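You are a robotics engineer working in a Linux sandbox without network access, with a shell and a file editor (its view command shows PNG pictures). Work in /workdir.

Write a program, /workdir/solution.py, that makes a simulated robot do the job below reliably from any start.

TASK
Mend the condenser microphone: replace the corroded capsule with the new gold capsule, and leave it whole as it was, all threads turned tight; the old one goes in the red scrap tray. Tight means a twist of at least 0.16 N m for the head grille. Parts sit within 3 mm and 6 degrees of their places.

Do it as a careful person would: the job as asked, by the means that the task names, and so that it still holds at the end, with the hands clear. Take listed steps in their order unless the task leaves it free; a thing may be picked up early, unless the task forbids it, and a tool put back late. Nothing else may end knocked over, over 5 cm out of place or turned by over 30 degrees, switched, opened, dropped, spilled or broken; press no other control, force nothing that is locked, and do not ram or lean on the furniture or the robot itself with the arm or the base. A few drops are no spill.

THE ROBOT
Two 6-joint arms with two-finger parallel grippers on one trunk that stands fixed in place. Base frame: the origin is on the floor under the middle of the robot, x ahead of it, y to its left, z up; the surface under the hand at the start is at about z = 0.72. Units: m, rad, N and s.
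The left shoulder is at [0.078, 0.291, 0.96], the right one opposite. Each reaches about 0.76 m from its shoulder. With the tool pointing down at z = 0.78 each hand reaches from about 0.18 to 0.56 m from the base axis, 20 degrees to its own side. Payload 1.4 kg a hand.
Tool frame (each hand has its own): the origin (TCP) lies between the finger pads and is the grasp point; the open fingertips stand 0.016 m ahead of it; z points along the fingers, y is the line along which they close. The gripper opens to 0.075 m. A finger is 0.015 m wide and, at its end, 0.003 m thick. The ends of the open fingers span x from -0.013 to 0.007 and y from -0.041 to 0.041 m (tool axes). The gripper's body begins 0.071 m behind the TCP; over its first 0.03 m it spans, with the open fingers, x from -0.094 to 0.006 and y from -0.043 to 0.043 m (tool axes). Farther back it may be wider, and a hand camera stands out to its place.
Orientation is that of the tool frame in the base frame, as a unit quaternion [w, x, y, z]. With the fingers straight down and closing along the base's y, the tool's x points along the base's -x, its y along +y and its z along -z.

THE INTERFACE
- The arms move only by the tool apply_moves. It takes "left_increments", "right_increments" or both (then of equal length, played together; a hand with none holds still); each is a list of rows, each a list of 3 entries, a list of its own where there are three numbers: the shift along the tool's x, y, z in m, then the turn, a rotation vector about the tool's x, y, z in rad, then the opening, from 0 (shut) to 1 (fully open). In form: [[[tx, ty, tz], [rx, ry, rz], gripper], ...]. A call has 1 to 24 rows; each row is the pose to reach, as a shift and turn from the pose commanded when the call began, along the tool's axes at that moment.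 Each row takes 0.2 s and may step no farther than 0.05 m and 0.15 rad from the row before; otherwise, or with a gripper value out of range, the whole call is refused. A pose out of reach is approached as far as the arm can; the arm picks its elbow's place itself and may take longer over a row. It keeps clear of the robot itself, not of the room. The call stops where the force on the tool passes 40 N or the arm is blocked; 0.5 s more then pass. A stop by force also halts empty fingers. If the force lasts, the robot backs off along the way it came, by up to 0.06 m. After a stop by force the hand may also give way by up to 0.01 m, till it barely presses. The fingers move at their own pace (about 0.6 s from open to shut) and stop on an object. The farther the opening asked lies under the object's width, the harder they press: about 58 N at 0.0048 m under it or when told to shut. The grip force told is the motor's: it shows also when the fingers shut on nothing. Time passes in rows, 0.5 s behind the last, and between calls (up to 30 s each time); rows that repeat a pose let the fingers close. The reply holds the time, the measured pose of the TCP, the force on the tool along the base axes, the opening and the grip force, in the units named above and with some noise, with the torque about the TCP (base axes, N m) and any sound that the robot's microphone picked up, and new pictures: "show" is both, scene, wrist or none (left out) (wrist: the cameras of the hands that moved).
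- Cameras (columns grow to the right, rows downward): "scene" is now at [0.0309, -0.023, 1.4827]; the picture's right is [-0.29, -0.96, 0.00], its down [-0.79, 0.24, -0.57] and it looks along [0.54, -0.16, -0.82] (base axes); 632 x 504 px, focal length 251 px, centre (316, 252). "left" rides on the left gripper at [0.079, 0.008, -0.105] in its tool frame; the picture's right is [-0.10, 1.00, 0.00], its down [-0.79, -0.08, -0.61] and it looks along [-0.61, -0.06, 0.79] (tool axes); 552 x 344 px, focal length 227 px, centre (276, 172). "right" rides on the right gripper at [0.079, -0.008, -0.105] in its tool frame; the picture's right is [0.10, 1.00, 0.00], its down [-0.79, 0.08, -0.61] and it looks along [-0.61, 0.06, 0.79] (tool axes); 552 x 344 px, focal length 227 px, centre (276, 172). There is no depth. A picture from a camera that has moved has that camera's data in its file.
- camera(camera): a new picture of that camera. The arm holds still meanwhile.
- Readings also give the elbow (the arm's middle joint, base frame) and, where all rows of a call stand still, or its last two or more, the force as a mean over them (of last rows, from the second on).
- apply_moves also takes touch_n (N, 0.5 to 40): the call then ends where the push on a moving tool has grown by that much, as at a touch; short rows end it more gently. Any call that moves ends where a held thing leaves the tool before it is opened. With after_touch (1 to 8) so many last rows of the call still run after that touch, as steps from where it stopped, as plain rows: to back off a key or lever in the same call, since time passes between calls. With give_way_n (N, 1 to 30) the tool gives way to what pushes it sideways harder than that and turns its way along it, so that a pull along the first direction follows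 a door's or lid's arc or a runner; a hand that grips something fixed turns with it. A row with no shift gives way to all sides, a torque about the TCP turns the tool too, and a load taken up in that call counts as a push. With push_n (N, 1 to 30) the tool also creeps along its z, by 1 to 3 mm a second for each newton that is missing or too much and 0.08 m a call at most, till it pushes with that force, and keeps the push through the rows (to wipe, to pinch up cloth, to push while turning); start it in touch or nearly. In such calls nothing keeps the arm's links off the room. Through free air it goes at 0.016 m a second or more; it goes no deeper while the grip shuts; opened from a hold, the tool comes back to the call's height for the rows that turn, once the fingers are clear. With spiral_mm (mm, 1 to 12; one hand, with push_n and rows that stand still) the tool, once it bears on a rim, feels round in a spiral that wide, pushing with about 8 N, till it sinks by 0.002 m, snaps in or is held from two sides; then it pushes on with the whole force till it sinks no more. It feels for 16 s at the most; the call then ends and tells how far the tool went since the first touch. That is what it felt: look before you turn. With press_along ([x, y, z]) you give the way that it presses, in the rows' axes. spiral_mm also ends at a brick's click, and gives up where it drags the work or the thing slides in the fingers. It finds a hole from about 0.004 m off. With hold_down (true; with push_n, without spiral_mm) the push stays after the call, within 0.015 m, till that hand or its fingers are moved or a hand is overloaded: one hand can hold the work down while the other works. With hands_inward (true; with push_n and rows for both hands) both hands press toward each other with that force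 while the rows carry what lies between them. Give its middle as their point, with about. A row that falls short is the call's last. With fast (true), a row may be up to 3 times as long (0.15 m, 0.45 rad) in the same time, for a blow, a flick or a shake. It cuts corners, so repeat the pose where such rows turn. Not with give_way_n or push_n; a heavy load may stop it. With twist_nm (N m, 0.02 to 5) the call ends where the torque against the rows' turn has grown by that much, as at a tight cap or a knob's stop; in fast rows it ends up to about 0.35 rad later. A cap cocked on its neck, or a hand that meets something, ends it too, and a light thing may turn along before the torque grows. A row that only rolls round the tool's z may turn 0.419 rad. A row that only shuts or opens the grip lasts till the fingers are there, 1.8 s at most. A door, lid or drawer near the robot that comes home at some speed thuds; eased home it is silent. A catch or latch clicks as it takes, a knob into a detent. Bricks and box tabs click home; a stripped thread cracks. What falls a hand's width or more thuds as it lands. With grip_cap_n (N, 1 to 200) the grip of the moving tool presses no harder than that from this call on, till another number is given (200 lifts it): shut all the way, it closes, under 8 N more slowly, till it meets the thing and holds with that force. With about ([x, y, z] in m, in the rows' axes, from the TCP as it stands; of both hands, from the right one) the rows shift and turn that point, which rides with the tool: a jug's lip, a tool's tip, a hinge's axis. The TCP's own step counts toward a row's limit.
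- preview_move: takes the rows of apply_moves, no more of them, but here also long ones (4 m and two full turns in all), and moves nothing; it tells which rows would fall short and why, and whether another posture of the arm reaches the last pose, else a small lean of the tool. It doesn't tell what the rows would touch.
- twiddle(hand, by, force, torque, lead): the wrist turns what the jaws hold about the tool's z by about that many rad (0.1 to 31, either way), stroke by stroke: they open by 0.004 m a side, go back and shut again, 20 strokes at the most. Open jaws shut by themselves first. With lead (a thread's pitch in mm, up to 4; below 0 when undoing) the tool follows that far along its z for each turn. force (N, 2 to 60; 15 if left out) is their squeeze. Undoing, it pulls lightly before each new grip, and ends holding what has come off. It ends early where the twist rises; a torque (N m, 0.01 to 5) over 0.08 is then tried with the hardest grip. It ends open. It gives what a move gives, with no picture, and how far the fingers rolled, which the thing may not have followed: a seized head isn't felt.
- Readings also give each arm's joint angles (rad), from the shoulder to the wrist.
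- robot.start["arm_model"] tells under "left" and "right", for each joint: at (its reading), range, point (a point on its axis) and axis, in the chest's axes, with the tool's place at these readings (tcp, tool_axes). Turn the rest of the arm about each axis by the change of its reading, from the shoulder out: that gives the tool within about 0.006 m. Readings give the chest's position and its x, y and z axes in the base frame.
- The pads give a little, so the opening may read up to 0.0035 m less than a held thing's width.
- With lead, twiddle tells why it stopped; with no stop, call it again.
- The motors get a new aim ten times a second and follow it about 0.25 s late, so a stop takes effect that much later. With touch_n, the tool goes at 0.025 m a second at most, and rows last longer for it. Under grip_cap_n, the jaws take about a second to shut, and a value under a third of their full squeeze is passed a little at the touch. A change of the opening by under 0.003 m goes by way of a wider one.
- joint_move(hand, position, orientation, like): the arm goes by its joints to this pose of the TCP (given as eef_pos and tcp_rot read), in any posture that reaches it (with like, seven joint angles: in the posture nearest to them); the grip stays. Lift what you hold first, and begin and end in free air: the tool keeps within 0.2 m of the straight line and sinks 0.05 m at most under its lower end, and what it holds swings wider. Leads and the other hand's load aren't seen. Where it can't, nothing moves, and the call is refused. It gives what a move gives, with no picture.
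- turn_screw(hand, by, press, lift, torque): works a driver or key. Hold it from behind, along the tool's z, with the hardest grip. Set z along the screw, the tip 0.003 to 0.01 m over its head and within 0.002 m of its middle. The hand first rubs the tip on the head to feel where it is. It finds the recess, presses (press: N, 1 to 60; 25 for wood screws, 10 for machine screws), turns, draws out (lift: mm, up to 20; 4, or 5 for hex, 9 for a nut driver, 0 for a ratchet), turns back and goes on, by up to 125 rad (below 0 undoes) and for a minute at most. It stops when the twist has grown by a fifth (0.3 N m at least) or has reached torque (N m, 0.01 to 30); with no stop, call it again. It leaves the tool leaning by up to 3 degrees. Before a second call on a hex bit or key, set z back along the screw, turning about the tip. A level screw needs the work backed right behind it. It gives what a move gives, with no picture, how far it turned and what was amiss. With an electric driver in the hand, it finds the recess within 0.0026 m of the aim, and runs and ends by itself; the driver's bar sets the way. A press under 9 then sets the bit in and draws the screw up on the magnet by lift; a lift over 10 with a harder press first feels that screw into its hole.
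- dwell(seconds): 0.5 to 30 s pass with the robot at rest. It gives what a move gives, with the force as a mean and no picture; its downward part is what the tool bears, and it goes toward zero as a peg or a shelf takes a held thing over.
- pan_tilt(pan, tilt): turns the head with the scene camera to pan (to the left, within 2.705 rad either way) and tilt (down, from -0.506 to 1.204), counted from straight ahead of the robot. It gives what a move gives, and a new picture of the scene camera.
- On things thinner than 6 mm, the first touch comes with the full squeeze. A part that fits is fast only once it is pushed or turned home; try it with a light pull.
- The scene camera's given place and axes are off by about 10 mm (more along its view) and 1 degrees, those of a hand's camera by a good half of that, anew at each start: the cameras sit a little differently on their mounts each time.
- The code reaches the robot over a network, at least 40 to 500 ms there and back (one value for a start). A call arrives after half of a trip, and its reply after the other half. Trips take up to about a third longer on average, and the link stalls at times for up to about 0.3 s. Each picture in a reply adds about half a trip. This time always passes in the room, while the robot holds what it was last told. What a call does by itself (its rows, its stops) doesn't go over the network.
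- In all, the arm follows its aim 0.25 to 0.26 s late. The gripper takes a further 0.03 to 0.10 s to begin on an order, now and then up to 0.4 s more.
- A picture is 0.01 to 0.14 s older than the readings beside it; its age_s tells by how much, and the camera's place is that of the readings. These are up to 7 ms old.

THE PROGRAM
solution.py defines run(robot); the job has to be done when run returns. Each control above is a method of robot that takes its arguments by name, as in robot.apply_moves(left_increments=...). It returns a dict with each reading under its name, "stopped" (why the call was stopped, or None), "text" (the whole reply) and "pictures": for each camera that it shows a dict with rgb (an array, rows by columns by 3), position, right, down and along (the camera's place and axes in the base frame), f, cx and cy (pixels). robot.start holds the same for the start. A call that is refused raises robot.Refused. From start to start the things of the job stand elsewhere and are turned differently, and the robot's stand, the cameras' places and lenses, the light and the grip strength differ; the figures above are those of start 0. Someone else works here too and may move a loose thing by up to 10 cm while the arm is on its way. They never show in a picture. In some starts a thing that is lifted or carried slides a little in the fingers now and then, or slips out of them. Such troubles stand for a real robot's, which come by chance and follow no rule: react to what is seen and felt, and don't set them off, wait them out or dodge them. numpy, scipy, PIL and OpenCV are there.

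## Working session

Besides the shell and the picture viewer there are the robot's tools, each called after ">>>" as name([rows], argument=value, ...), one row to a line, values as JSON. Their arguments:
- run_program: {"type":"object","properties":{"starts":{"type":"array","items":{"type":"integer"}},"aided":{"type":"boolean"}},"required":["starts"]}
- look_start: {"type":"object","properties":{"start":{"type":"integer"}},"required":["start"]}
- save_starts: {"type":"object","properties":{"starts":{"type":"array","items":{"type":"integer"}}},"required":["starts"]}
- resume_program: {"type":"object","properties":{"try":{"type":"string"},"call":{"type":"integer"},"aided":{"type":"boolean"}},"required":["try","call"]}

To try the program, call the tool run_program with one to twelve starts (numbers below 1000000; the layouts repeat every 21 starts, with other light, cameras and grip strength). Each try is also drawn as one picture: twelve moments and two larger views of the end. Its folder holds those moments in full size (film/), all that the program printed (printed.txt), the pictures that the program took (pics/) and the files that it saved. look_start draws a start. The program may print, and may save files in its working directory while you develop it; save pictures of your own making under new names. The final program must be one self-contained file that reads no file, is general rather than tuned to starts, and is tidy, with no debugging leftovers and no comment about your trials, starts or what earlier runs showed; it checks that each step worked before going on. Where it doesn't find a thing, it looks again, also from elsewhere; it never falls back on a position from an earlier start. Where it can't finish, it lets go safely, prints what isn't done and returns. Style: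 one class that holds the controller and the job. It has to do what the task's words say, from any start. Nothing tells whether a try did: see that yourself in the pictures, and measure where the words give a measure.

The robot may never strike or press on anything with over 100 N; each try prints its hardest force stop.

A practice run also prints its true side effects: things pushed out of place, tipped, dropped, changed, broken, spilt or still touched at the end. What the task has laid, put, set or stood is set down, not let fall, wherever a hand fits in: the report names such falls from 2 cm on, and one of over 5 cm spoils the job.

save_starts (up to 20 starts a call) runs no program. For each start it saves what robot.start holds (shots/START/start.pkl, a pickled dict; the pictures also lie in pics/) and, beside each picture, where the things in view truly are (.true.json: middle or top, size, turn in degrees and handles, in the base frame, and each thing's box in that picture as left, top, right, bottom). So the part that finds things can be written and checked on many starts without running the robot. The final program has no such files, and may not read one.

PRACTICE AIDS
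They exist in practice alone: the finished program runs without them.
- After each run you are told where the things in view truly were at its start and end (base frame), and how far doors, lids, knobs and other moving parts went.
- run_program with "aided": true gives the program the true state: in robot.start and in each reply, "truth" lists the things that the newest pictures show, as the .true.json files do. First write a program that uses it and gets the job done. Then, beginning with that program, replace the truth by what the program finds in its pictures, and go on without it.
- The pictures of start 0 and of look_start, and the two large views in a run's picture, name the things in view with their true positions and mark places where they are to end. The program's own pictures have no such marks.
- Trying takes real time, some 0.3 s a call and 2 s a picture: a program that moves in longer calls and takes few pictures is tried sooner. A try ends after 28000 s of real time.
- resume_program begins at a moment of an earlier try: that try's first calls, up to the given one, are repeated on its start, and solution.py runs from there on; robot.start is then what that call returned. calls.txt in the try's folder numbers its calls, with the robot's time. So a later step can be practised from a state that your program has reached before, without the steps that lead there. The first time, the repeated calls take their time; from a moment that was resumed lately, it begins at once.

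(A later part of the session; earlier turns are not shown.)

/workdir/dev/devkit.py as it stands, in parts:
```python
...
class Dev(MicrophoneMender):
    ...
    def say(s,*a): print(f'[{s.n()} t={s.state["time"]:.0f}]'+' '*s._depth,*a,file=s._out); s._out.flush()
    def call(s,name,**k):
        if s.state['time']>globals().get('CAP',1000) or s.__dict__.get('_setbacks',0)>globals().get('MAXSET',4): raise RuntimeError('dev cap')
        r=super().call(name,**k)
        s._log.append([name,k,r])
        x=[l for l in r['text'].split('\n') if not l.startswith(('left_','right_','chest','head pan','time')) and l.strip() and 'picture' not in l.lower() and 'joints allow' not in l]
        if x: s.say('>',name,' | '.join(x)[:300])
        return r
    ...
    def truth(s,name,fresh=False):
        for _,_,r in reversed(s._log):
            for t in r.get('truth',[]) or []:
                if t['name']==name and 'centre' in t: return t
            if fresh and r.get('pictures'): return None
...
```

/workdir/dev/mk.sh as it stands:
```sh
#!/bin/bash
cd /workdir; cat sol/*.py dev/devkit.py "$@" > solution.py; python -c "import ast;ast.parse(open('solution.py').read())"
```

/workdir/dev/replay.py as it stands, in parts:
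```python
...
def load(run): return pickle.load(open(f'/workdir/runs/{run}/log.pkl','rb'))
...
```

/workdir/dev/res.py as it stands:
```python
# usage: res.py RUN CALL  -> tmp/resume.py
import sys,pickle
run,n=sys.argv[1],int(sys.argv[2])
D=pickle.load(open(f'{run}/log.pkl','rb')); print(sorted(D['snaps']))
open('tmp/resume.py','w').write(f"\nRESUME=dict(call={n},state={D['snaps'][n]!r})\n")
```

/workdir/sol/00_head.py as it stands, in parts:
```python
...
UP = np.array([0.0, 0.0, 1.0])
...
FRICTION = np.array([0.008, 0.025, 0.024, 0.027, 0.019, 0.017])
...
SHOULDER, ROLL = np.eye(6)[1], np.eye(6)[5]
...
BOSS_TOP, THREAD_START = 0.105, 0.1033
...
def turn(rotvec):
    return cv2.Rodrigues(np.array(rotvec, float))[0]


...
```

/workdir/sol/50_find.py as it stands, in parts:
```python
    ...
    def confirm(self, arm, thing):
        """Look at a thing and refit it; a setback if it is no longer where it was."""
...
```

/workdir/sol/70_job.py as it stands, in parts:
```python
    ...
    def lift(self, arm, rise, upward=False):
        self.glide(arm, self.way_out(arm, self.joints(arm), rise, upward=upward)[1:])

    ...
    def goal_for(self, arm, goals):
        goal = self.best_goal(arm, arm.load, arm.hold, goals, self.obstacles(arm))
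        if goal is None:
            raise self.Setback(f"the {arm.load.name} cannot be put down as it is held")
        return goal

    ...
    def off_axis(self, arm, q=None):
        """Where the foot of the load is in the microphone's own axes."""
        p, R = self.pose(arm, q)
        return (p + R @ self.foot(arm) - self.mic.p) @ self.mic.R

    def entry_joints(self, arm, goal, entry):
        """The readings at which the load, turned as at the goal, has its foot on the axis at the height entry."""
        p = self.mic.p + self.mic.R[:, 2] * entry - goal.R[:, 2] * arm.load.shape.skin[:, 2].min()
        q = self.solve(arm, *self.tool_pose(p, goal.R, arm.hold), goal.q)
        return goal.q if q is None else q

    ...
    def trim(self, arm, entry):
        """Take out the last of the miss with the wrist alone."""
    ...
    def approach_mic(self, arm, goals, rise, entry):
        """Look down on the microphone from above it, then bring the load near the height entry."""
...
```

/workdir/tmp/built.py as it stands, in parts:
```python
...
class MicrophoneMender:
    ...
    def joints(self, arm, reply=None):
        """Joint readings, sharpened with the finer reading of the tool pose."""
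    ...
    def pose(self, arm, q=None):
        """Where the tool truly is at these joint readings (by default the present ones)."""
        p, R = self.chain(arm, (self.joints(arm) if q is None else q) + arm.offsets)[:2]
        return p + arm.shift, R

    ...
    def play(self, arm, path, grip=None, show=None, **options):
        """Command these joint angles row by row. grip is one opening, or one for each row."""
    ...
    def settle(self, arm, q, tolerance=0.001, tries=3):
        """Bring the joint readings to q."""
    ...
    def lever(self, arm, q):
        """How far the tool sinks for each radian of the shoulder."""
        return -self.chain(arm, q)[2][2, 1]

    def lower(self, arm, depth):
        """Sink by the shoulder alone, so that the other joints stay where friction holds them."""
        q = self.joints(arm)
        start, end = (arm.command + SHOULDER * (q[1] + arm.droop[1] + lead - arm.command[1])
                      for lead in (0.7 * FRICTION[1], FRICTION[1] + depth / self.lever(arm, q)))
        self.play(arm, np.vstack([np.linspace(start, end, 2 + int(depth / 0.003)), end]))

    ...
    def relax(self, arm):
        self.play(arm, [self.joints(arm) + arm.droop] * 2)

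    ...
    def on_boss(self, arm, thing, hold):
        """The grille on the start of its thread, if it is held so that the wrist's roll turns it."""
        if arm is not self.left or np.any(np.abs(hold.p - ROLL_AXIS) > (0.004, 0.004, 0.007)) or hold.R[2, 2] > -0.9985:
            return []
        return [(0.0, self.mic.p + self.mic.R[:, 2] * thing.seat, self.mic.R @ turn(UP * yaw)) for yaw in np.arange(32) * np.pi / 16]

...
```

```bash
cd /workdir && for r in runs/02[0-2]_*; do echo == $r; awk '/put_on/{f=1} f' $r/dev.txt | grep -E "lower|press|wiggle|hold grille|rider grille|let_go|!!" | cut -c1-190 | head -12 | tail -8; done
```

```text
== runs/020_start0
[158 t=480]   hold grille sup 0.59 [-7.7  0.1  3.4] up [-0.289 -0.002 -0.957] T[0.325, 0.124, 0.938] y77.0 t1 d[13.5  2.5 -2.7] yaw21 tilt1.2
[161 t=491]   hold grille sup 0.56 [-7.5  0.1  3.2] up [-0.288 -0.002 -0.958] T[0.326, 0.124, 0.868] y56.0 t1 d[12.4  3.1 -2.4] yaw-0 tilt0.7
[163 t=498]   hold grille sup 0.64 [-7.7  0.1  3.5] up [-0.291 -0.003 -0.957] T[0.328, 0.124, 0.867] y78.0 t1 d[11.8  2.  -3. ] yaw22 tilt1.0
[168 t=522]   lower 0.0117 foot [ -1.2  -0.3 102.5]  p [0.3305 0.129  0.8563] z [ 0.258 -0.112 -0.96 ] dq [-4 26 -7 -5 -2  0] roll 0.15 F [-0.8, 1.6, 0.3] w 0.0527
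[169 t=523]   hold grille sup 0.61 [-7.8  0.2  3.5] up [-0.29  -0.003 -0.957] T[0.326, 0.124, 0.858] y78.0 t0 d[12.4  1.9 -2.9] yaw22 tilt0.5
[171 t=526]  let_go mic 0.075   p [0.3307 0.1291 0.8564] z [ 0.26  -0.112 -0.959] dq [ -2  -6 -11   1   1   1] roll 0.148 F [1.0, -0.7, -0.2] w 0.0747
[209 t=644]  rider grille True sup 0.89 rel [  0.1   0.4 130.7] T[0.323, 0.118, 0.852] y63.0 t0 d[11.3  3.4 -1.6] yaw17 tilt0.7
== runs/020_start10
== runs/020_start3
== runs/020_start5
[182 t=592]   wiggle  foot [ -0.6  -0.3 103.9]  p [0.4766 0.041  0.8631] z [ 0.137 -0.264 -0.955] dq [ 0 16  1 -6  1 -1] roll -0.541 F [-2.6, 0.6, 0.9] w 0.0533
[183 t=593]   hold grille sup 0.51 [-5.7 -0.1  4.1] up [-0.323 -0.001 -0.946] T[0.501, 0.047, 0.857] y-11.0 t3 d[-21.4 -11.9   3.8] yaw-22 tilt1.5
[186 t=601]   hold grille sup 0.63 [-5.6 -0.1  8.4] up [-0.306  0.001 -0.952] T[0.502, 0.045, 0.86] y-6.0 t2 d[-20.5 -12.6   3.9] yaw-23 tilt1.9
[188 t=608]   hold grille sup 0.63 [-5.5 -0.1  8.3] up [-0.305  0.    -0.952] T[0.5, 0.047, 0.865] y-6.0 t1 d[-20.7 -12.5   3.6] yaw-23 tilt0.6
[191 t=621]   lower 0.0123 foot [ -0.2  -0.5 105.7]  p [0.4759 0.0408 0.8688] z [ 0.141 -0.275 -0.951] dq [ 0 24 -4 -6  3  0] roll -0.545 F [-2.7, 1.6, 0.4] w 0.0528
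[192 t=626]   wiggle  foot [ -1.4   0.5 102.1]  p [0.475  0.0416 0.8653] z [ 0.134 -0.27  -0.953] dq [ 0 16 -4 -8  3 -1] roll -0.545 F [-3.1, 3.4, 0.5] w 0.0528
[193 t=628]   hold grille sup 0.67 [-5.5  0.   8.1] up [-0.307  0.004 -0.952] T[0.5, 0.048, 0.856] y-6.0 t0 d[-21.4 -13.1   3.1] yaw-22 tilt0.7
[195 t=631]  let_go mic 0.075   p [0.4755 0.0416 0.8666] z [ 0.136 -0.272 -0.953] dq [  0 -10  -3  -8   0   0] roll -0.545 F [-1.2, -0.3, -0.4] w 0.0746
== runs/021_start0
== runs/021_start10
== runs/021_start5
== runs/022_start10
[127 t=335]  let_go mic 0.075   p [0.5338 0.2156 0.852 ] z [ 0.266  0.104 -0.958] dq [ 0 -9 -9 -3  2  0] roll 0.536 F [-0.9, 0.1, -1.7] w 0.075
[130 t=341]   rider grille False sup 0.32 rel [  0.6   0.9 135.4] T[0.551, 0.224, 0.854] y-9.0 t12 d[-8.7 -4.4 -4.4] yaw22 tilt0.3
[130 t=341] !! Setback the grille is not on the microphone
[136 t=354]  rider grille False sup 0.40 rel [  4.3   1.5 137.1] T[0.551, 0.224, 0.854] y-9.0 t12 d[-8.7 -4.4 -4.4] yaw22 tilt0.3
[136 t=354]  rider grille False sup 0.24 rel [  0.1   1.3 139.2] T[0.551, 0.224, 0.854] y-9.0 t12 d[-8.7 -4.4 -4.4] yaw22 tilt0.3
[136 t=354]  rider grille False sup 0.15 rel [ -1.2   4.5 139.5] T[0.551, 0.224, 0.854] y-9.0 t12 d[-8.7 -4.4 -4.4] yaw22 tilt0.3
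[142 t=368]  rider grille False sup 0.38 rel [  0.8   2.2 140.4] T[0.551, 0.224, 0.854] y-9.0 t12 d[-8.7 -4.4 -4.4] yaw22 tilt0.3
[142 t=368]  rider grille False sup 0.23 rel [ -1.4   0.3 140.8] T[0.551, 0.224, 0.854] y-9.0 t12 d[-8.7 -4.4 -4.4] yaw22 tilt0.3
== runs/022_start14
[147 t=383]  let_go mic 0.075   p [0.3025 0.1804 0.8583] z [ 0.193 -0.194 -0.962] dq [-3 -2 -9  0 -4 -4] roll -0.333 F [-0.2, 0.1, -0.5] w 0.0747
[150 t=389]   rider grille True sup 0.80 rel [  0.2   0.3 137.7] T[0.323, 0.18, 0.856] y11.0 t0 d[-15.7  -4.    1.1] yaw-22 tilt0.7
[666 t=1122]  rider grille True sup 0.81 rel [  0.2   0.5 133.5] T[0.324, 0.178, 0.852] y-155.0 t0 d[-14.2  -4.2   0.8] yaw-22 tilt0.4
[666 t=1122] !! Setback the grille is not tight on its seat
[704 t=1226]  hold grille sup 0.75 [-47.9  -0.   -9.3] up [-0.021  0.009 -1.   ] T[0.321, 0.18, 0.934] y-47.0 t1 d[-10.4  -5.2  -3. ] yaw-0 tilt1.8
[706 t=1230]   hold grille sup 0.82 [-46.9  -0.1 -10.4] up [-0.011  0.011 -1.   ] T[0.32, 0.181, 0.931] y-69.0 t0 d[-11.1  -5.8  -1.8] yaw-22 tilt1.3
[710 t=1244]   hold grille sup 0.77 [-45.8  -0.2 -11.7] up [-0.003  0.015 -1.   ] T[0.326, 0.179, 0.869] y-69.0 t4 d[-12.9  -5.6  -0.8] yaw-22 tilt2.3
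[712 t=1250]   hold grille sup 0.78 [-45.6  -0.2 -11.8] up [-0.001  0.015 -1.   ] T[0.327, 0.177, 0.87] y-70.0 t4 d[-12.9  -4.9  -0.5] yaw-23 tilt2.3
== runs/022_start15
== runs/022_start3
[124 t=352]   hold grille sup 0.60 [-9.4  0.2  1.9] up [-0.275 -0.001 -0.961] T[0.527, 0.209, 0.868] y63.0 t1 d[-0.5  4.3 -2. ] yaw68 tilt1.1
[126 t=360]   lower 0.0159 foot [ -0.7  -0.8 103.5]  p [0.517  0.2046 0.854 ] z [ 0.19   0.194 -0.962] dq [ -1  28 -12   0   0  -1] roll 1.054 F [-3.1, -0.1, -1.0] w 0.0534
[127 t=362]   press 2 foot [ -1.   -1.  102.5]  p [0.5168 0.2045 0.853 ] z [ 0.188  0.194 -0.963] dq [-1 28 -5  3  1 -2] roll 1.054 F [-1.7, 0.2, 2.0] w 0.0533
[128 t=367]   wiggle  foot [ -1.2  -1.7 102.2]  p [0.5166 0.2037 0.8527] z [ 0.188  0.195 -0.963] dq [-3 27 -5  3 -1 -2] roll 1.054 F [-1.8, 0.7, 2.0] w 0.0533
[129 t=368]  hold grille sup 0.71 [-9.4  0.1  2.1] up [-0.265 -0.004 -0.964] T[0.524, 0.208, 0.856] y63.0 t0 d[-0.6  2.5 -2.7] yaw67 tilt0.7
[131 t=371]  let_go mic 0.075   p [0.5167 0.2033 0.8537] z [ 0.19   0.193 -0.963] dq [  0  -4 -14   1   2  -1] roll 1.053 F [1.6, 0.6, -0.3] w 0.075
[134 t=379]   rider grille True sup 0.88 rel [  0.1   0.2 136.1] T[0.524, 0.208, 0.856] y63.0 t0 d[-0.7  3.2 -3.5] yaw67 tilt1.2
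[250 t=599]  rider grille True sup 0.86 rel [  0.1   0.2 131.3] T[0.525, 0.21, 0.852] y-9.0 t0 d[-0.7  1.5 -3.4] yaw67 tilt1.1
```

```bash
cd /workdir && grep -n "spiral" dev/*.py runs/*/calls.txt | cut -c1-250 | head -20; grep -l spiral runs/*/printed.txt runs/*/dev.txt 2>/dev/null; cat dev/x10.py; sed -n 135,146p runs/024_start3/calls.txt | cut -c1-200
```

```text
dev/x4.py:28:        r=s.call('apply_moves',left_increments=[[[0,0,0],[0,0,0],0.0]]*3,push_n=8,spiral_mm=4,press_along=(s.chain(L,L.command)[1].T@-UP).tolist())
dev/x4.py:29:        s.rep(L,'spiral '+lat()); s.tr('left',('corr','body'))
runs/014_start2/dev.txt
def experiment(s):
    arm=s.left
    base=s.straddle(arm)
    s.say('base',base)
    def about(angle,step,**k):
        d=angle-arm.command[5]; n=1+int(abs(d)/step)
        p,R,J,pl=s.chain(arm,arm.command)
        ax=R.T@J[3:,5]; pt=R.T@(pl[5]-p); pt=pt-ax*(pt@ax)
        for i0 in range(0,n,24):
            rows=[[[0,0,0],(ax*d*(i+1-i0)/n).tolist(),1.0] for i in range(i0,min(n,i0+24))]
            s.call('apply_moves',left_increments=rows,about=pt.tolist(),**k)
        arm.command=base+ROLL*angle
        s.rep(arm,f'about {angle} {step} {k} pt {pt} ax {ax}')
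    for a in (-1.9,1.9,0): s.roll(arm,base,a)
    s.settle(arm,s.turning_joints(arm)); base=arm.command*(1-ROLL)
    for a in (-1.9,1.9,0): about(a,0.14)
    s.settle(arm,s.turning_joints(arm)); base=arm.command*(1-ROLL)
    try:
        for a in (-1.9,1.9,0): about(a,0.4)
    except s.robot.Refused as e: s.say('refused',e)
    for a in (-1.9,1.9,0): about(a,0.4,fast=True)
    s.settle(arm,s.turning_joints(arm)); base=arm.command*(1-ROLL)
    for a in (-1.9,1.9,0): s.roll(arm,base,a,0.25,fast=True)
135 398.2 s apply_moves
136 402.8 s apply_moves
137 403.7 s apply_moves
138 407.9 s apply_moves
139 413.1 s apply_moves
140 418.5 s apply_moves
141 419.5 s apply_moves
142 425.3 s apply_moves
143 427.5 s apply_moves
144 429.5 s apply_moves
145 434.7 s apply_moves
146 435.8 s apply_moves
```

```bash
cd /workdir && cat dev/x4.py; cut -c1-260 runs/014_start2/dev.txt | head -50
```

```text
def experiment(s):
    L,Rt=s.arms['left'],s.arms['right']; A=np.array
    R=tool_axes(np.radians(-49),0.35); p=A([0.4825,0.1209,0.8581]); X=heading(np.radians(-49)); Y=cross(UP,X)
    s.set_grip(L,0,200); s.rep(L,'hard')
    def lat(): d=s.pose(L)[0]-p; return f'x{d@X*1000:.1f} y{d@Y*1000:.1f} z{d[2]*1000:.1f} '
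    def out():
        q=s.joints(L); t=s.pose(L)[0]
        s.glide(L,s.line(L,q,A([t[0],t[1],p[2]+0.022]),None,0.006)); s.rep(L,'out '+lat())
    def down(off):
        t=p+[0,0,0.012]+off
        q=s.solve(L,t,R); s.glide(L,[q]); s.settle(L,q,0.0006,4); s.say('hover',off*1000,lat())
        s.glide(L,s.line(L,s.joints(L),t-[0,0,0.013],R,0.004)); s.rep(L,'glide '+lat())
        return t
    for off in (0*X,0.0012*X,0.0012*Y,-0.002*X):
        t=down(off)
        for dz in (0.012,0.02):
            s.play(L,[s.solve(L,t-[0,0,0.012+dz],R)+L.droop]*3); s.rep(L,f'push {dz} '+lat())
        s.tr('left',('corr',)); s.play(L,[s.joints(L)]*2); out()
    for off in (0.003*X,-0.002*X+0.002*Y):
        t=down(off)
        c=s.solve(L,t-[0,0,0.012+0.006],R)+L.droop; J=s.chain(L,c)[2]; rows=[]
        for k in range(22):
            a=k*2*np.pi/6; v=np.r_[(np.cos(a)*X+np.sin(a)*Y),0,0,0]; dq=np.linalg.solve(J,v)
            rows.append(c+dq*0.003*min(1,(k+3)/12)+0.9*FRICTION*np.tanh(np.linalg.solve(J,np.r_[np.cos(a+0.5)*X+np.sin(a+0.5)*Y,0,0,0])/1.0))
        s.play(L,rows+[c,c],fast=True); s.rep(L,'wiggle '+lat()); s.tr('left',('corr',)); s.play(L,[s.joints(L)]*2); out()
    for off in (0.003*X,):
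        t=down(off)
        r=s.call('apply_moves',left_increments=[[[0,0,0],[0,0,0],0.0]]*3,push_n=8,spiral_mm=4,press_along=(s.chain(L,L.command)[1].T@-UP).tolist())
        s.rep(L,'spiral '+lat()); s.tr('left',('corr','body'))
        s.play(L,[L.command]*3); s.rep(L,'still '+lat())
        L.command=s.joints(L); out(); out()
    q=s.solve(L,p+[0,0,0.05],R); s.travel(L,q); s.shake_in(L,q); s.rep(L,'lost')
    pp,RR=s.chain(L,q)[:2]; x,y,z,w=Rotation.from_matrix(RR).as_quat()
    s.call('joint_move',hand='left',position=pp.tolist(),orientation=[w,x,y,z]); s.rep(L,'joint_move'); s.shake_in(L,q); s.rep(L,'found')
[105 t=254] hard p [0.4756 0.1322 0.8899]  z [ 0.22  -0.261 -0.94 ] dq [ -5 -34   9  22   2 -13] roll -0.447 F [5.0, -1.8, -0.4] T [-0.06, -0.08, 0.04] w 0.0323 g 57.2
[108 t=266] hover [ 0. -0.  0.] x0.4 y-0.1 z12.1 
[109 t=268] glide x0.7 y-0.6 z2.8  p [0.4825 0.1199 0.8609]  z [ 0.231 -0.263 -0.937] dq [-3  5 -7 -1  2  1] roll -0.434 F [-3.5, 1.3, -0.9] T [-0.03, -0.02, -0.02] w 0.0323 g 57.0
[110 t=270] push 0.012 x1.0 y-0.3 z2.5  p [0.483  0.12   0.8606]  z [ 0.232 -0.263 -0.936] dq [ -2  17  16 -36   2   1] roll -0.435 F [-1.1, -0.2, 0.3] T [0.02, 0.05, 0.0] w 0.0323 g 57.3
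[111 t=271]   > apply_moves heard: snap
[111 t=271] push 0.02 x1.1 y-0.2 z0.9  p [0.483  0.1199 0.859 ]  z [ 0.233 -0.263 -0.936] dq [ -2  27  27 -55   2   1] roll -0.435 F [-0.2, 0.4, 3.7] T [0.06, 0.18, -0.01] w 0.0323 g 57.1
[112 t=271]   > camera taken
[112 t=271]    T corroded capsule [0.483, 0.123, 0.85] y-139.0 t1
[114 t=275]   > apply_moves heard: pop
[114 t=275] out x1.1 y-0.6 z17.1  p [0.4828 0.1196 0.8752]  z [ 0.226 -0.263 -0.938] dq [ -1 -16  -6   4   1   3] roll -0.435 F [1.6, -0.3, -0.5] T [-0.01, -0.01, -0.02] w 0.0323 g 57.3
[118 t=292] hover [ 0.7873 -0.9057  0.    ] x0.9 y-0.3 z12.3 
[119 t=294] glide x1.0 y-0.6 z3.0  p [0.4827 0.1197 0.8611]  z [ 0.231 -0.261 -0.937] dq [-2  5 -9 -2  0 -1] roll -0.433 F [-4.9, 1.1, -0.6] T [-0.05, -0.01, 0.0] w 0.0323 g 57.7
[120 t=296] push 0.012 x1.2 y-0.5 z2.6  p [0.4829 0.1197 0.8607]  z [ 0.231 -0.26  -0.937] dq [ -2  17  15 -39   0  -1] roll -0.433 F [-1.1, 0.5, 0.4] T [0.06, 0.1, -0.02] w 0.0323 g 57.1
[121 t=297] push 0.02 x1.5 y-0.6 z1.3  p [0.4831 0.1194 0.8594]  z [ 0.231 -0.26  -0.937] dq [ -3  25  29 -61   0  -1] roll -0.433 F [-1.2, -0.3, 2.9] T [0.03, 0.11, -0.01] w 0.0323 g 56.7
[122 t=297]   > camera taken
[122 t=297]    T corroded capsule [0.483, 0.123, 0.851] y-139.0 t1
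[123 t=298]   > apply_moves heard: snap
[124 t=301]   > apply_moves heard: pop
[124 t=301] out x2.2 y-0.6 z18.2  p [0.4835 0.1189 0.8763]  z [ 0.226 -0.258 -0.939] dq [  0 -19   1   0   1   0] roll -0.433 F [1.6, 0.1, -0.6] T [-0.01, 0.01, 0.01] w 0.0323 g 57.0
[127 t=312] hover [ 0.9057  0.7873 -0.    ] x-0.1 y1.1 z12.0 
[128 t=315] glide x0.4 y0.3 z3.1  p [0.483  0.1208 0.8612]  z [ 0.227 -0.264 -0.937] dq [-2  3 -2 -9  5  2] roll -0.438 F [-0.1, 0.6, -1.0] T [0.04, 0.01, -0.04] w 0.0323 g 57.1
[129 t=316] push 0.012 x0.9 y0.6 z1.8  p [0.4835 0.1206 0.8599]  z [ 0.23  -0.265 -0.936] dq [ -2  15  17 -38   5   2] roll -0.438 F [0.7, -2.1, 3.7] T [0.05, 0.13, -0.02] w 0.0323 g 56.5
[130 t=317]   > apply_moves heard: snap
[130 t=317] push 0.02 x1.1 y0.1 z0.7  p [0.4833 0.1201 0.8588]  z [ 0.23  -0.267 -0.936] dq [ -3  26  28 -58   6  -1] roll -0.436 F [1.6, 0.1, 9.7] T [0.01, 0.29, -0.05] w 0.0323 g 56.6
[131 t=317]   > camera taken
[131 t=317]    T corroded capsule [0.483, 0.123, 0.85] y-139.0 t0
[133 t=321]   > apply_moves heard: pop
[133 t=321] out x1.9 y-0.2 z18.5  p [0.4836 0.1194 0.8766]  z [ 0.224 -0.267 -0.937] dq [  0 -18   2  -3   1   2] roll -0.438 F [2.1, -1.1, -1.2] T [0.0, 0.05, -0.01] w 0.0323 g 57.6
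[135 t=328] hover [-1.3121  1.5094 -0.    ] x-1.7 y0.2 z11.8 
[136 t=330] glide x-2.3 y-1.0 z8.4  p [0.4802 0.122  0.8665]  z [ 0.228 -0.26  -0.938] dq [ -3   9   9 -28   1   3] roll -0.438 F [-2.5, 0.0, 4.9] T [0.03, 0.07, 0.02] w 0.0323 g 57.4
[137 t=331] push 0.012 x-2.2 y-0.8 z8.0  p [0.4804 0.1221 0.8661]  z [ 0.229 -0.259 -0.938] dq [ -3  22  31 -63   0   3] roll -0.438 F [0.3, -0.3, 7.6] T [0.09, 0.2, 0.02] w 0.0323 g 57.3
[138 t=333] push 0.02 x-1.9 y-0.6 z7.6  p [0.4807 0.122  0.8657]  z [ 0.231 -0.26  -0.937] dq [ -3  34  44 -84   0   2] roll -0.438 F [0.2, -0.9, 11.8] T [0.15, 0.29, -0.01] w 0.0323 g 57.2
[139 t=333]   > camera taken
[139 t=333]    T corroded capsule [0.481, 0.126, 0.858] y-139.0 t1
[141 t=336] out x-1.3 y-0.8 z18.2  p [0.4811 0.1214 0.8763]  z [ 0.227 -0.259 -0.939] dq [ -1 -17   0  -1   1   1] roll -0.438 F [2.4, -1.6, -0.4] T [0.01, 0.04, -0.04] w 0.0323 g 57.3
[146 t=358] hover [ 1.9682 -2.2641  0.    ] x2.1 y0.1 z11.6 
[147 t=360] glide x2.1 y-0.3 z3.4  p [0.4836 0.1191 0.8615]  z [ 0.227 -0.26  -0.938] dq [  0   4  -2 -13   1   0] roll -0.432 F [-1.7, 1.0, 0.3] T [0.02, 0.04, 0.01] w 0.0321 g 57.0
[148 t=366]   > apply_moves heard: snap
[148 t=366] wiggle x1.6 y-0.8 z1.2  p [0.4829 0.1191 0.8593]  z [ 0.226 -0.263 -0.938] dq [  0   9   0 -21   4   0] roll -0.431 F [-2.8, 1.3, -0.8] T [-0.1, 0.17, 0.0] w 0.0321 g 55.7
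[149 t=366]   > camera taken
[149 t=366]    T corroded capsule [0.483, 0.123, 0.85] y-139.0 t0
[151 t=370]   > apply_moves heard: pop
[151 t=370] out x3.0 y-0.2 z18.1  p [0.4843 0.1185 0.8762]  z [ 0.221 -0.261 -0.94 ] dq [ -1 -23   9  -6   1   0] roll -0.431 F [1.2, -1.5, -1.0] T [0.0, 0.03, 0.02] w 0.0321 g 55.8
[154 t=382] hover [ 0.1973  2.8215 -0.    ] x-2.0 y2.1 z12.2 
[155 t=384] glide x-3.1 y1.4 z8.2  p [0.4815 0.1242 0.8663]  z [ 0.226 -0.258 -0.939] dq [ -2   7  12 -33   0   0] roll -0.441 F [-1.4, 0.5, 4.6] T [0.08, 0.03, 0.02] w 0.0321 g 56.8
[156 t=390] wiggle x3.4 y4.1 z8.2  p [0.4878 0.1211 0.8663]  z [ 0.258 -0.273 -0.927] dq [-2 20  6 -1  1 -2] roll -0.438 F [-1.1, -1.6, 4.3] T [0.01, 0.07, 0.01] w 0.0321 g 56.4
[157 t=390]   > camera taken
[157 t=390]    T corroded capsule [0.488, 0.124, 0.858] y-139.0 t2
[159 t=393] out x4.7 y4.5 z18.7  p [0.489  0.1203 0.8768]  z [ 0.255 -0.273 -0.928] dq [ -2 -19   5  -4   1   1] roll -0.439 F [3.0, -0.5, -0.8] T [0.0, 0.01, 0.03] w 0.0321 g 56.7
[162 t=405] hover [ 1.9682 -2.2641  0.    ] x2.7 y-0.1 z12.3 
```

```bash
cd /workdir && cut -c1-420 runs/014_start2/dev.txt | tail -n +51
```

```text
[163 t=407] glide x1.5 y-0.3 z2.7  p [0.4832 0.1196 0.8608]  z [ 0.228 -0.257 -0.939] dq [-1  4 -6 -9 -3  0] roll -0.431 F [-0.9, 0.9, -1.5] T [0.01, 0.0, -0.02] w 0.0321 g 56.9
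[164 t=410]   > apply_moves the left tool went since the first touch: [-0.0002, 0.0004, -0.0008] | heard: snap | stopped in row 3 (left hand): it sank and bears again, or is held from two sides; the commanded pose is now the measured one
[164 t=410] spiral x1.2 y-0.1 z1.2  p [0.4832 0.1199 0.8593]  z [ 0.229 -0.257 -0.939] dq [ -1   4 -13  -2  -3   0] roll -0.431 F [-0.4, 0.5, 2.3] T [-0.07, 0.01, -0.07] w 0.0321 g 56.4
[165 t=410]   > camera taken
[165 t=410]    T microphone body [0.483, 0.123, 0.777] y-139.0 t0 ; corroded capsule [0.483, 0.123, 0.85] y-139.0 t0
[166 t=412] still x1.3 y-0.3 z1.4  p [0.4832 0.1198 0.8595]  z [ 0.229 -0.259 -0.938] dq [  0   5 -13  -2  -2   0] roll -0.431 F [1.2, 1.1, 0.6] T [-0.25, 0.15, -0.03] w 0.0321 g 55.8
[167 t=414]   > apply_moves heard: pop
[167 t=414] out x1.8 y0.2 z17.0  p [0.4838 0.1196 0.8751]  z [ 0.223 -0.257 -0.94 ] dq [  0 -21   2  -1   1   2] roll -0.433 F [1.2, -0.5, 0.1] T [0.01, 0.02, -0.04] w 0.0323 g 56.7
[168 t=415] out x2.2 y0.6 z18.9  p [0.4843 0.1197 0.877 ]  z [ 0.223 -0.257 -0.94 ] dq [ -1 -12  -6   5   0   1] roll -0.433 F [1.3, -1.5, -1.0] T [-0.01, 0.04, 0.0] w 0.0323 g 56.5
[170 t=422] lost p [0.4802 0.1218 0.9021]  z [ 0.212 -0.253 -0.944] dq [-1 -8 -9  2 -1  0] roll -0.435 F [1.8, -0.7, -0.6] T [-0.03, 0.05, 0.0] w 0.0321 g 56.9
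[171 t=423] joint_move p [0.4802 0.1217 0.9021]  z [ 0.212 -0.253 -0.944] dq [-1 -8 -9  2 -1  0] roll -0.435 F [2.0, -0.9, 0.4] T [0.01, 0.03, 0.0] w 0.0321 g 57.1
[172 t=428] found p [0.4812 0.1219 0.9042]  z [ 0.215 -0.255 -0.943] dq [ 1 -6 -4 -1  0  2] roll -0.436 F [0.5, -0.1, 0.4] T [-0.02, 0.02, 0.0] w 0.0323 g 56.9
```

```bash
cd /workdir && python dev/res.py runs/024_start3 183 && cat > dev/x11.py <<'EOF'
CAP=3000
def experiment(s):
    arm=s.left; goals=s.on_boss; E=BOSS_TOP
    s.approach_mic(arm,goals,0.075,E)
    def spiral():
        r=s.call('apply_moves',left_increments=[[[0,0,0],[0,0,0],0.0]]*3,push_n=4,spiral_mm=5)
        arm.command=s.joints(arm)
    def stir(amp,tap,roll=0.0,n=48):
        c=arm.command; a=np.arange(n)*np.pi/4
        sizes=FRICTION[3:5]+np.linspace(0.003,amp,n)[:,None]
        rows=np.tile(c,(n,1)); rows[:,3:5]+=sizes*np.c_[np.cos(a),np.sin(a)]
        rows[:,1]-=tap*(np.arange(n)%4>=2)
        rows[:,5]+=roll*np.sin(np.arange(n)*np.pi/12)
        rows[-2:]=c
        s.play(arm,rows,fast=True)
    V=dict(spiral=spiral,strong=lambda:stir(0.035,0),tap=lambda:stir(0.025,0.055),roll=lambda:stir(0.025,0,0.35))
    for off in ((0,0),(-2.5,0),(2.5,0),(0,2)):
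        for name,f in V.items():
            s._depth=8
            q=s.entry_joints(arm,s.goal_for(arm,goals),E)
            s.settle(arm,q-SHOULDER*0.009/s.lever(arm,q),0.002,1); s.confirm(arm,s.mic)
            p=s.mic.p; s.mic.p=p+s.pose(arm)[1]@np.r_[off,0]/1000; s.trim(arm,E); s.mic.p=p
            s.lower(arm,s.off_axis(arm)[2]-E+0.005); a=s.off_axis(arm)*1000; t=s.state['time']
            f(); b=s.off_axis(arm)*1000; t=s.state['time']-t
            s.confirm(arm,s.mic); s._depth=0
            g,m=s.truth('head grille',True),s.truth('microphone body',True)
            s.say('RES',off,name,'foot',a.round(1),b.round(1),(s.off_axis(arm)*1000).round(1),f'{t:.0f}s','T',((np.array(g['centre'])-m['centre'])*1000).round(),g['tilt'],'mic',m['centre'],'hold',(arm.hold.p*1000).round(1))
            s._depth=8; s.relax(arm); s.lift(arm,0.014)
            arm.hold=arm.grasped=Record(p=arm.hold.p,R=arm.hold.R,support=1)
            if not s.on_boss(arm,s.grille,arm.hold): s.on_boss=goals=lambda *a:[(0.0,s.mic.p+s.mic.R[:,2]*s.grille.seat,s.mic.R@turn(UP*y)) for y in np.arange(32)*np.pi/16]
    s.__dict__.pop('on_boss',None)
EOF
dev/mk.sh tmp/resume.py dev/x11.py
```

```text
[14, 54, 62, 85, 118, 122, 183, 241, 249, 280, 336]
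```

>>> resume_program(try="024_start3", call=183, aided=true)

```text
start 3: the program ran to its end; ended at 1312 s after 195 calls; force stops 0; side effects: mc grille is still touched; picture: runs/025_start3/film.png
truly, at the start (base frame, m): microphone body middle [0.524, 0.206, 0.777], turned -106.0 degrees; gold capsule middle [0.536, 0.419, 0.744], turned -11.0 degrees; head grille middle [0.524, 0.206, 0.852], turned -106.0 degrees; red scrap tray top [0.536, 0.058, 0.724], turned 14.0 degrees; red scrap tray middle [0.536, 0.058, 0.732], turned 14.0 degrees; capsule holder middle [0.563, 0.351, 0.729], turned -87.0 degrees
truly, at the end (base frame, m): microphone body middle [0.53, 0.2, 0.777], turned -90.0 degrees; head grille middle [0.534, 0.199, 0.87], turned -27.0 degrees; corroded capsule middle [0.528, 0.059, 0.732], turned -118.0 degrees; red scrap tray top [0.536, 0.058, 0.724], turned 14.0 degrees; capsule holder middle [0.563, 0.351, 0.729], turned -87.0 degrees; red scrap tray middle [0.536, 0.058, 0.732], turned 14.0 degrees; yellow jack plug middle [0.708, 0.389, 0.727], turned 180.0 degrees; green jack plug middle [0.775, 0.389, 0.727], turned 180.0 degrees; microphone leaflet middle [0.822, 0.035, 0.853], turned -93.0 degrees; red jack plug middle [0.842, 0.389, 0.727], turned 180.0 degrees; red jack plug middle [0.877, 0.389, 0.727], turned 180.0 degrees
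```

```bash
cd /workdir; grep -E "RES|> apply" runs/025_start3/dev.txt | cut -c1-260
```

```text
[193 t=581]         > apply_moves the left tool went since the first touch: [-0.0002, -0.0002, -0.0001]
[194 t=582] RES (0, 0) spiral foot [ -0.8   0.2 105.7] [ 1.5 -2.8 99.3] [ -0.   -0.2 102.1] 18s T [ 0.  0. 79.] 0 mic [0.524, 0.206, 0.777] hold [-45.4  -0.  -10.5]
[207 t=632] RES (0, 0) strong foot [  4.7  -1.6 105.4] [  4.9  -2.5 105.4] [  4.7  -2.7 106.5] 11s T [ 3. -3. 83.] 3 mic [0.524, 0.206, 0.777] hold [-44.7   0.1 -11.1]
[220 t=684] RES (0, 0) tap foot [  5.6  -1.9 105.6] [  3.1  -1.3 105.2] [  3.2  -1.4 106. ] 11s T [ 2. -1. 82.] 2 mic [0.524, 0.206, 0.777] hold [-44.5   0.1 -11.4]
[233 t=735] RES (0, 0) roll foot [  8.2  -1.4 110. ] [  5.2   0.4 105. ] [  5.    1.5 106.4] 11s T [ 5.  2. 82.] 1 mic [0.524, 0.206, 0.777] hold [-43.8   0.3 -12.1]
[244 t=792]         > apply_moves the left tool went since the first touch: [0.0002, -0.0004, -0.0032]
[245 t=793] RES (-2.5, 0) spiral foot [  7.9  -0.3 106.1] [  7.4  -3.2 104.6] [  6.2  -1.4 102.4] 18s T [ 6. -1. 81.] 1 mic [0.524, 0.206, 0.777] hold [-45.1   0.1  -9.1]
[258 t=844] RES (-2.5, 0) strong foot [  0.6  -2.6 100.4] [ 2.6 -1.3 99.2] [  2.7  -1.6 100. ] 11s T [-2. -1. 81.] 4 mic [0.524, 0.206, 0.777] hold [-48.5  -0.3  -6.5]
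[271 t=895] RES (-2.5, 0) tap foot [  1.5  -4.  104.2] [  5.4  -4.1 102.9] [  5.9  -3.7 103.6] 11s T [ 1. -1. 85.] 6 mic [0.524, 0.206, 0.777] hold [-48.6  -0.5  -6.4]
[284 t=946] RES (-2.5, 0) roll foot [  1.5  -4.6 104.8] [  7.   -4.4 104. ] [  7.5  -4.3 104.3] 11s T [ 2. -1. 85.] 6 mic [0.524, 0.206, 0.777] hold [-48.7  -0.6  -6.3]
[295 t=1000]         > apply_moves the left tool went since the first touch: [0.0072, -0.0019, -0.0047] | stopped in row 3 (left hand): it sank and bears again, or is held from two sides; the commanded pose is now the measured one
[296 t=1001] RES (2.5, 0) spiral foot [ -2.4  -2.  104.6] [ 4.5 -4.3 97. ] [ -0.4  -0.3 101.3] 15s T [ 0.  0. 79.] 0 mic [0.524, 0.206, 0.777] hold [-45.6   0.2 -10.9]
[298 t=1004]          > apply_moves heard: pop
[306 t=1037] RES (2.5, 0) strong foot [ -2.6  -0.2 104.1] [ -1.9  -0.9 102.1] [  0.4  -0.4 102. ] 11s T [-1.  1. 80.] 3 mic [0.524, 0.206, 0.777] hold [-46.7   0.1 -10. ]
[315 t=1067] RES (2.5, 0) tap foot [ -3.    1.2 103.4] [  1.4   0.  103.1] [  1.7  -0.2 104.4] 11s T [ 0.  1. 82.] 3 mic [0.524, 0.206, 0.777] hold [-46.4   0.2 -10.6]
[326 t=1107] RES (2.5, 0) roll foot [ -1.8  -0.4 108.4] [  0.2  -0.1 104. ] [  0.8  -0.7 104.9] 11s T [-1.  0. 82.] 2 mic [0.524, 0.206, 0.777] hold [-46.1   0.3 -10.9]
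[335 t=1154]         > apply_moves the left tool went since the first touch: [0.0014, -0.0006, -0.0017]
[336 t=1155] RES (0, 2) spiral foot [ -0.2   2.4 103.5] [  1.8  -1.2 101.8] [ -1.8   0.5 105.2] 18s T [ 0.  0. 79.] 0 mic [0.524, 0.206, 0.777] hold [-42.2   0.6 -14.6]
[349 t=1205] RES (0, 2) strong foot [ -4.6   1.8 106.6] [ -2.4  -1.3 104. ] [ -1.8  -0.6 104.6] 11s T [ 0.  0. 79.] 0 mic [0.524, 0.206, 0.777] hold [-42.9   0.5 -13.7]
[362 t=1256] RES (0, 2) tap foot [ -3.5   1.3 105.1] [ -2.7   1.5 105.1] [ -2.4  -0.1 105.7] 11s T [ 0.  1. 80.] 2 mic [0.523, 0.207, 0.777] hold [-43.2  -0.3 -12.3]
[376 t=1308] RES (0, 2) roll foot [  0.4   1.6 105.2] [  7.8  -2.3 103.9] [ 1.  -0.8 98.2] 11s T [ 0.  0. 79.] 0 mic [0.53, 0.2, 0.777] hold [-49.9  -1.5  -3.4]
```

```bash
cd /workdir && awk '/^\[(18[4-9]|19[0-9]|20[0-9]|29[0-9]|30[0-6]) /' runs/025_start3/dev.txt | grep -v badge | sed 's/  */ /g' | cut -c1-230
```

```text
[184 t=532] go p [0.4831 0.2088 0.9203] z [ 0.007 -0.008 -1. ] dq [ -2 -17 -2 26 -1 15] roll 0.258 F [2.2, -0.2, -0.9] w 0.0493
[185 t=534] hold grille sup 0.71 [-47.1 -0.1 -8.6] up [ 0.017 0.002 -1. ] T[0.528, 0.205, 0.936] y42.0 t4 d[ 2. 3.2 -6.7] yaw44 tilt1.5
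[185 t=534] track microphone True sup 0.85 moved [-1.2 -0.2 1.5] T[0.524, 0.206, 0.777] y-106.0 t0 d[-2.2 3.8 -4.1] yaw-0 tilt0.7
[186 t=537] come_down 0.057 p [0.4752 0.2096 0.8605] z [-0.028 -0.002 -1. ] dq [ -1 -15 -7 -3 0 9] roll 0.266 F [-1.1, -0.3, -1.4] w 0.0493
[187 t=542] settle 0.002 1 miss [ 0.1 -0.3 0.4] p [0.4777 0.2097 0.856 ] z [-0.01 -0.007 -1. ] dq [ 2 -21 -7 0 2 2] roll 0.273 F [1.6, -0.2, -1.0] w 0.0493
[188 t=543] hold grille sup 0.67 [-46.8 -0. -8.8] up [ 0.016 0.002 -1. ] T[0.523, 0.207, 0.871] y43.0 t3 d[ 1.6 2.9 -6.6] yaw45 tilt0.7
[188 t=543] track microphone True sup 0.80 moved [ 1.9 -0.1 -0.5] T[0.524, 0.206, 0.777] y-106.0 t0 d[-0.5 3.8 -4.7] yaw-0 tilt0.4
[191 t=560] trim 0.105 foot [ 2.5 -0.6 116.7] miss [-0.84 0.1 ] p [0.479 0.2096 0.8571] z [-0.003 -0.004 -1. ] dq [ 0 -18 -7 -3 2 2] roll 0.272 F [3.0, -0.6, -1.0] w 0.0493
[192 t=563] lower 0.0167 foot [ -0.8 0.2 105.7] p [0.4762 0.2101 0.8473] z [-0.027 0.003 -1. ] dq [ 0 21 -5 -5 0 0] roll 0.274 F [-4.1, 1.5, -1.3] w 0.0493
[193 t=581] > apply_moves the left tool went since the first touch: [-0.0002, -0.0002, -0.0001]
[194 t=582] hold grille sup 0.75 [-45.4 -0. -10.5] up [ 0.004 0.001 -1. ] T[0.524, 0.206, 0.856] y43.0 t0 d[-0.1 1.1 -5.9] yaw45 tilt1.0
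[194 t=582] track microphone True sup 0.92 moved [-0.4 -2.7 -1.1] T[0.524, 0.206, 0.777] y-106.0 t0 d[-0.9 1.2 -5.8] yaw-0 tilt0.4
[194 t=582] RES (0, 0) spiral foot [ -0.8 0.2 105.7] [ 1.5 -2.8 99.3] [ -0. -0.2 102.1] 18s T [ 0. 0. 79.] 0 mic [0.524, 0.206, 0.777] hold [-45.4 -0. -10.5]
[196 t=585] lift 0.014 p [0.4777 0.2032 0.844 ] z [-0.018 0.012 -1. ] dq [-11 -29 -37 38 -9 -4] roll 0.288 F [3.8, -1.0, -0.9] w 0.0493
[197 t=590] settle 0.002 1 miss [1.7 5.5 6.5] p [0.4787 0.2014 0.8454] z [ 0.022 0.002 -1. ] dq [-14 -13 -46 39 -10 -17] roll 0.297 F [0.1, 0.0, -0.9] w 0.0493
[198 t=592] hold grille sup 0.72 [-45.2 0.1 -10.6] up [ 0.002 0.001 -1. ] T[0.523, 0.2, 0.862] y43.0 t2 d[ 0.7 1.7 -5. ] yaw45 tilt1.4
[198 t=592] track microphone True sup 0.82 moved [0.3 0.5 0.6] T[0.524, 0.206, 0.777] y-106.0 t0 d[-0.6 1.9 -5.2] yaw-0 tilt0.5
[203 t=618] trim 0.105 foot [ 6.1 -2.5 109.9] miss [ 4.66 -2.13] p [0.4835 0.2049 0.8458] z [ 0.044 0.029 -0.999] dq [-16 -12 -43 40 3 -17] roll 0.297 F [2.6, 0.0, -1.7] w 0.0493
[204 t=620] lower 0.0099 foot [ 4.7 -1.6 105.4] p [0.4823 0.2056 0.8418] z [ 0.034 0.031 -0.999] dq [-15 23 -42 39 2 -17] roll 0.297 F [-6.5, 1.2, 0.9] w 0.0493
[207 t=632] hold grille sup 0.75 [-44.7 0.1 -11.1] up [-0.001 -0. -1. ] T[0.527, 0.203, 0.86] y43.0 t3 d[-0.1 1.7 -5.6] yaw45 tilt2.6
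[207 t=632] track microphone True sup 0.77 moved [-0.5 0.7 -0.6] T[0.524, 0.206, 0.777] y-106.0 t0 d[-1. 2.4 -5.8] yaw-0 tilt0.4
[207 t=632] RES (0, 0) strong foot [ 4.7 -1.6 105.4] [ 4.9 -2.5 105.4] [ 4.7 -2.7 106.5] 11s T [ 3. -3. 83.] 3 mic [0.524, 0.206, 0.777] hold [-44.7 0.1 -11.1]
[209 t=636] lift 0.014 p [0.4822 0.2018 0.8502] z [ 0.031 0.03 -0.999] dq [ -8 -25 -41 38 -5 -10] roll 0.298 F [5.3, -0.1, -0.7] w 0.0493
[293 t=982] trim 0.105 foot [ 3.3 -3.7 117.6] miss [-0.24 -2.98] p [0.4811 0.225 0.8524] z [ 0.124 -0.081 -0.989] dq [-20 -30 -24 3 29 -20] roll -0.129 F [0.4, 0.6, -1.0] w 0.049
[294 t=985] lower 0.0172 foot [ -2.4 -2. 104.6] p [0.4781 0.2256 0.8412] z [ 0.098 -0.076 -0.992] dq [-20 6 -24 3 29 -20] roll -0.129 F [-2.8, -0.1, 0.4] w 0.049
[295 t=1000] > apply_moves the left tool went since the first touch: [0.0072, -0.0019, -0.0047] | stopped in row 3 (left hand): it sank and bears again, or is held from two sides; the commanded pose is now the measured one
[296 t=1001] hold grille sup 0.78 [-45.6 0.2 -10.9] up [-0.202 -0.009 -0.979] T[0.524, 0.206, 0.856] y21.0 t0 d[ 0.6 1.5 -6.3] yaw23 tilt2.9
[296 t=1001] track microphone True sup 0.88 moved [-1. -0.9 -0.3] T[0.524, 0.206, 0.777] y-106.0 t0 d[-0.9 1.9 -5.4] yaw-0 tilt0.6
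[296 t=1001] RES (2.5, 0) spiral foot [ -2.4 -2. 104.6] [ 4.5 -4.3 97. ] [ -0.4 -0.3 101.3] 15s T [ 0. 0. 79.] 0 mic [0.524, 0.206, 0.777] hold [-45.6 0.2 -10.9]
[298 t=1004] > apply_moves heard: pop
[298 t=1004] lift 0.014 p [0.4929 0.2327 0.8552] z [ 0.171 -0.068 -0.983] dq [ -6 -20 -13 7 21 -11] roll -0.131 F [1.9, -0.6, -1.3] w 0.0488
[299 t=1010] settle 0.002 1 miss [ -9.1 -10.3 -15.4] p [0.4927 0.2176 0.8582] z [ 0.257 -0.003 -0.966] dq [-3 -7 -7 -5 6 0] roll 0.267 F [-0.7, -0.1, -0.1] w 0.0488
[300 t=1010] hold grille sup 0.63 [-45.4 0.3 -11.1] up [-0.198 -0.008 -0.98 ] T[0.532, 0.214, 0.887] y44.0 t6 d[ 1.8 4.2 -6.4] yaw45 tilt3.5
[300 t=1010] track microphone True sup 0.82 moved [1.2 2.8 0.4] T[0.524, 0.206, 0.777] y-106.0 t0 d[ 0.2 4.5 -5. ] yaw-0 tilt0.3
[302 t=1021] trim 0.105 foot [ 7. -2. 131.5] miss [-0.11 -0.54] p [0.4864 0.2091 0.8585] z [ 0.228 -0.052 -0.972] dq [-4 -7 -5 -5 1 0] roll 0.267 F [1.9, -1.2, -0.7] w 0.0488
[303 t=1025] lower 0.0309 foot [ -2.6 -0.2 104.1] p [0.4798 0.2107 0.8341] z [ 0.172 -0.041 -0.984] dq [-3 22 -5 -5 0 0] roll 0.267 F [-1.5, 0.6, 0.5] w 0.0488
[306 t=1037] hold grille sup 0.81 [-46.7 0.1 -10. ] up [-0.194 -0.006 -0.981] T[0.523, 0.207, 0.857] y43.0 t3 d[ 1.8 3.6 -7. ] yaw44 tilt2.4
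[306 t=1037] track microphone True sup 0.85 moved [-0.7 -0.9 -0.8] T[0.524, 0.206, 0.777] y-106.0 t0 d[-0.5 3.6 -5.8] yaw-0 tilt0.3
[306 t=1037] RES (2.5, 0) strong foot [ -2.6 -0.2 104.1] [ -1.9 -0.9 102.1] [ 0.4 -0.4 102. ] 11s T [-1. 1. 80.] 3 mic [0.524, 0.206, 0.777] hold [-46.7 0.1 -10. ]
```

```bash
cd /workdir && cat > tmp/v1.py <<'EOF'
import sys,pickle,numpy as np,cv2
run=sys.argv[1]; D=pickle.load(open(f'{run}/log.pkl','rb')); ims=[]
box=[int(x) for x in sys.argv[2].split(',')]
for n in map(int,sys.argv[3:]):
    r=D['log'][n-D['base']][2]
    for k,p in r['pictures'].items():
        if k=='scene': continue
        im=np.asarray(p['rgb'])[box[1]:box[3],box[0]:box[2]]
        im=cv2.resize(im,None,fx=box[4],fy=box[4],interpolation=cv2.INTER_CUBIC); im=np.clip(im*1.4,0,255).astype(np.uint8); cv2.putText(im,str(n),(5,20),0,0.7,(255,255,0),2); ims.append(im)
    print(n,[(t['name'],t['centre'],t['tilt'],t['yaw']) for t in r.get('truth',[]) if 'centre' in t and any(w in t['name'] for w in('gold','grille','body','corro'))])
cv2.imwrite('tmp/a.png',np.hstack(ims)[...,::-1])
EOF
python tmp/v1.py runs/025_start3 200,60,380,290,2 185 296 300 306
```

```text
185 [('microphone body', [0.524, 0.206, 0.777], 0, -106.0), ('gold capsule', [0.524, 0.206, 0.85], 0, -104.0), ('head grille', [0.528, 0.205, 0.936], 4, 42.0), ('corroded capsule', [0.528, 0.059, 0.732], 97, -118.0)]
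296 [('microphone body', [0.524, 0.206, 0.777], 0, -106.0), ('gold capsule', [0.524, 0.206, 0.85], 0, -104.0), ('head grille', [0.524, 0.206, 0.856], 0, 21.0), ('corroded capsule', [0.528, 0.059, 0.732], 97, -118.0)]
300 [('microphone body', [0.524, 0.206, 0.777], 0, -106.0), ('gold capsule', [0.525, 0.209, 0.852], 8, -77.0), ('head grille', [0.532, 0.214, 0.887], 6, 44.0), ('corroded capsule', [0.528, 0.059, 0.732], 97, -118.0)]
306 [('microphone body', [0.524, 0.206, 0.777], 0, -106.0), ('gold capsule', [0.524, 0.206, 0.851], 0, -73.0), ('head grille', [0.523, 0.207, 0.857], 3, 43.0), ('corroded capsule', [0.528, 0.059, 0.732], 97, -118.0)]
```

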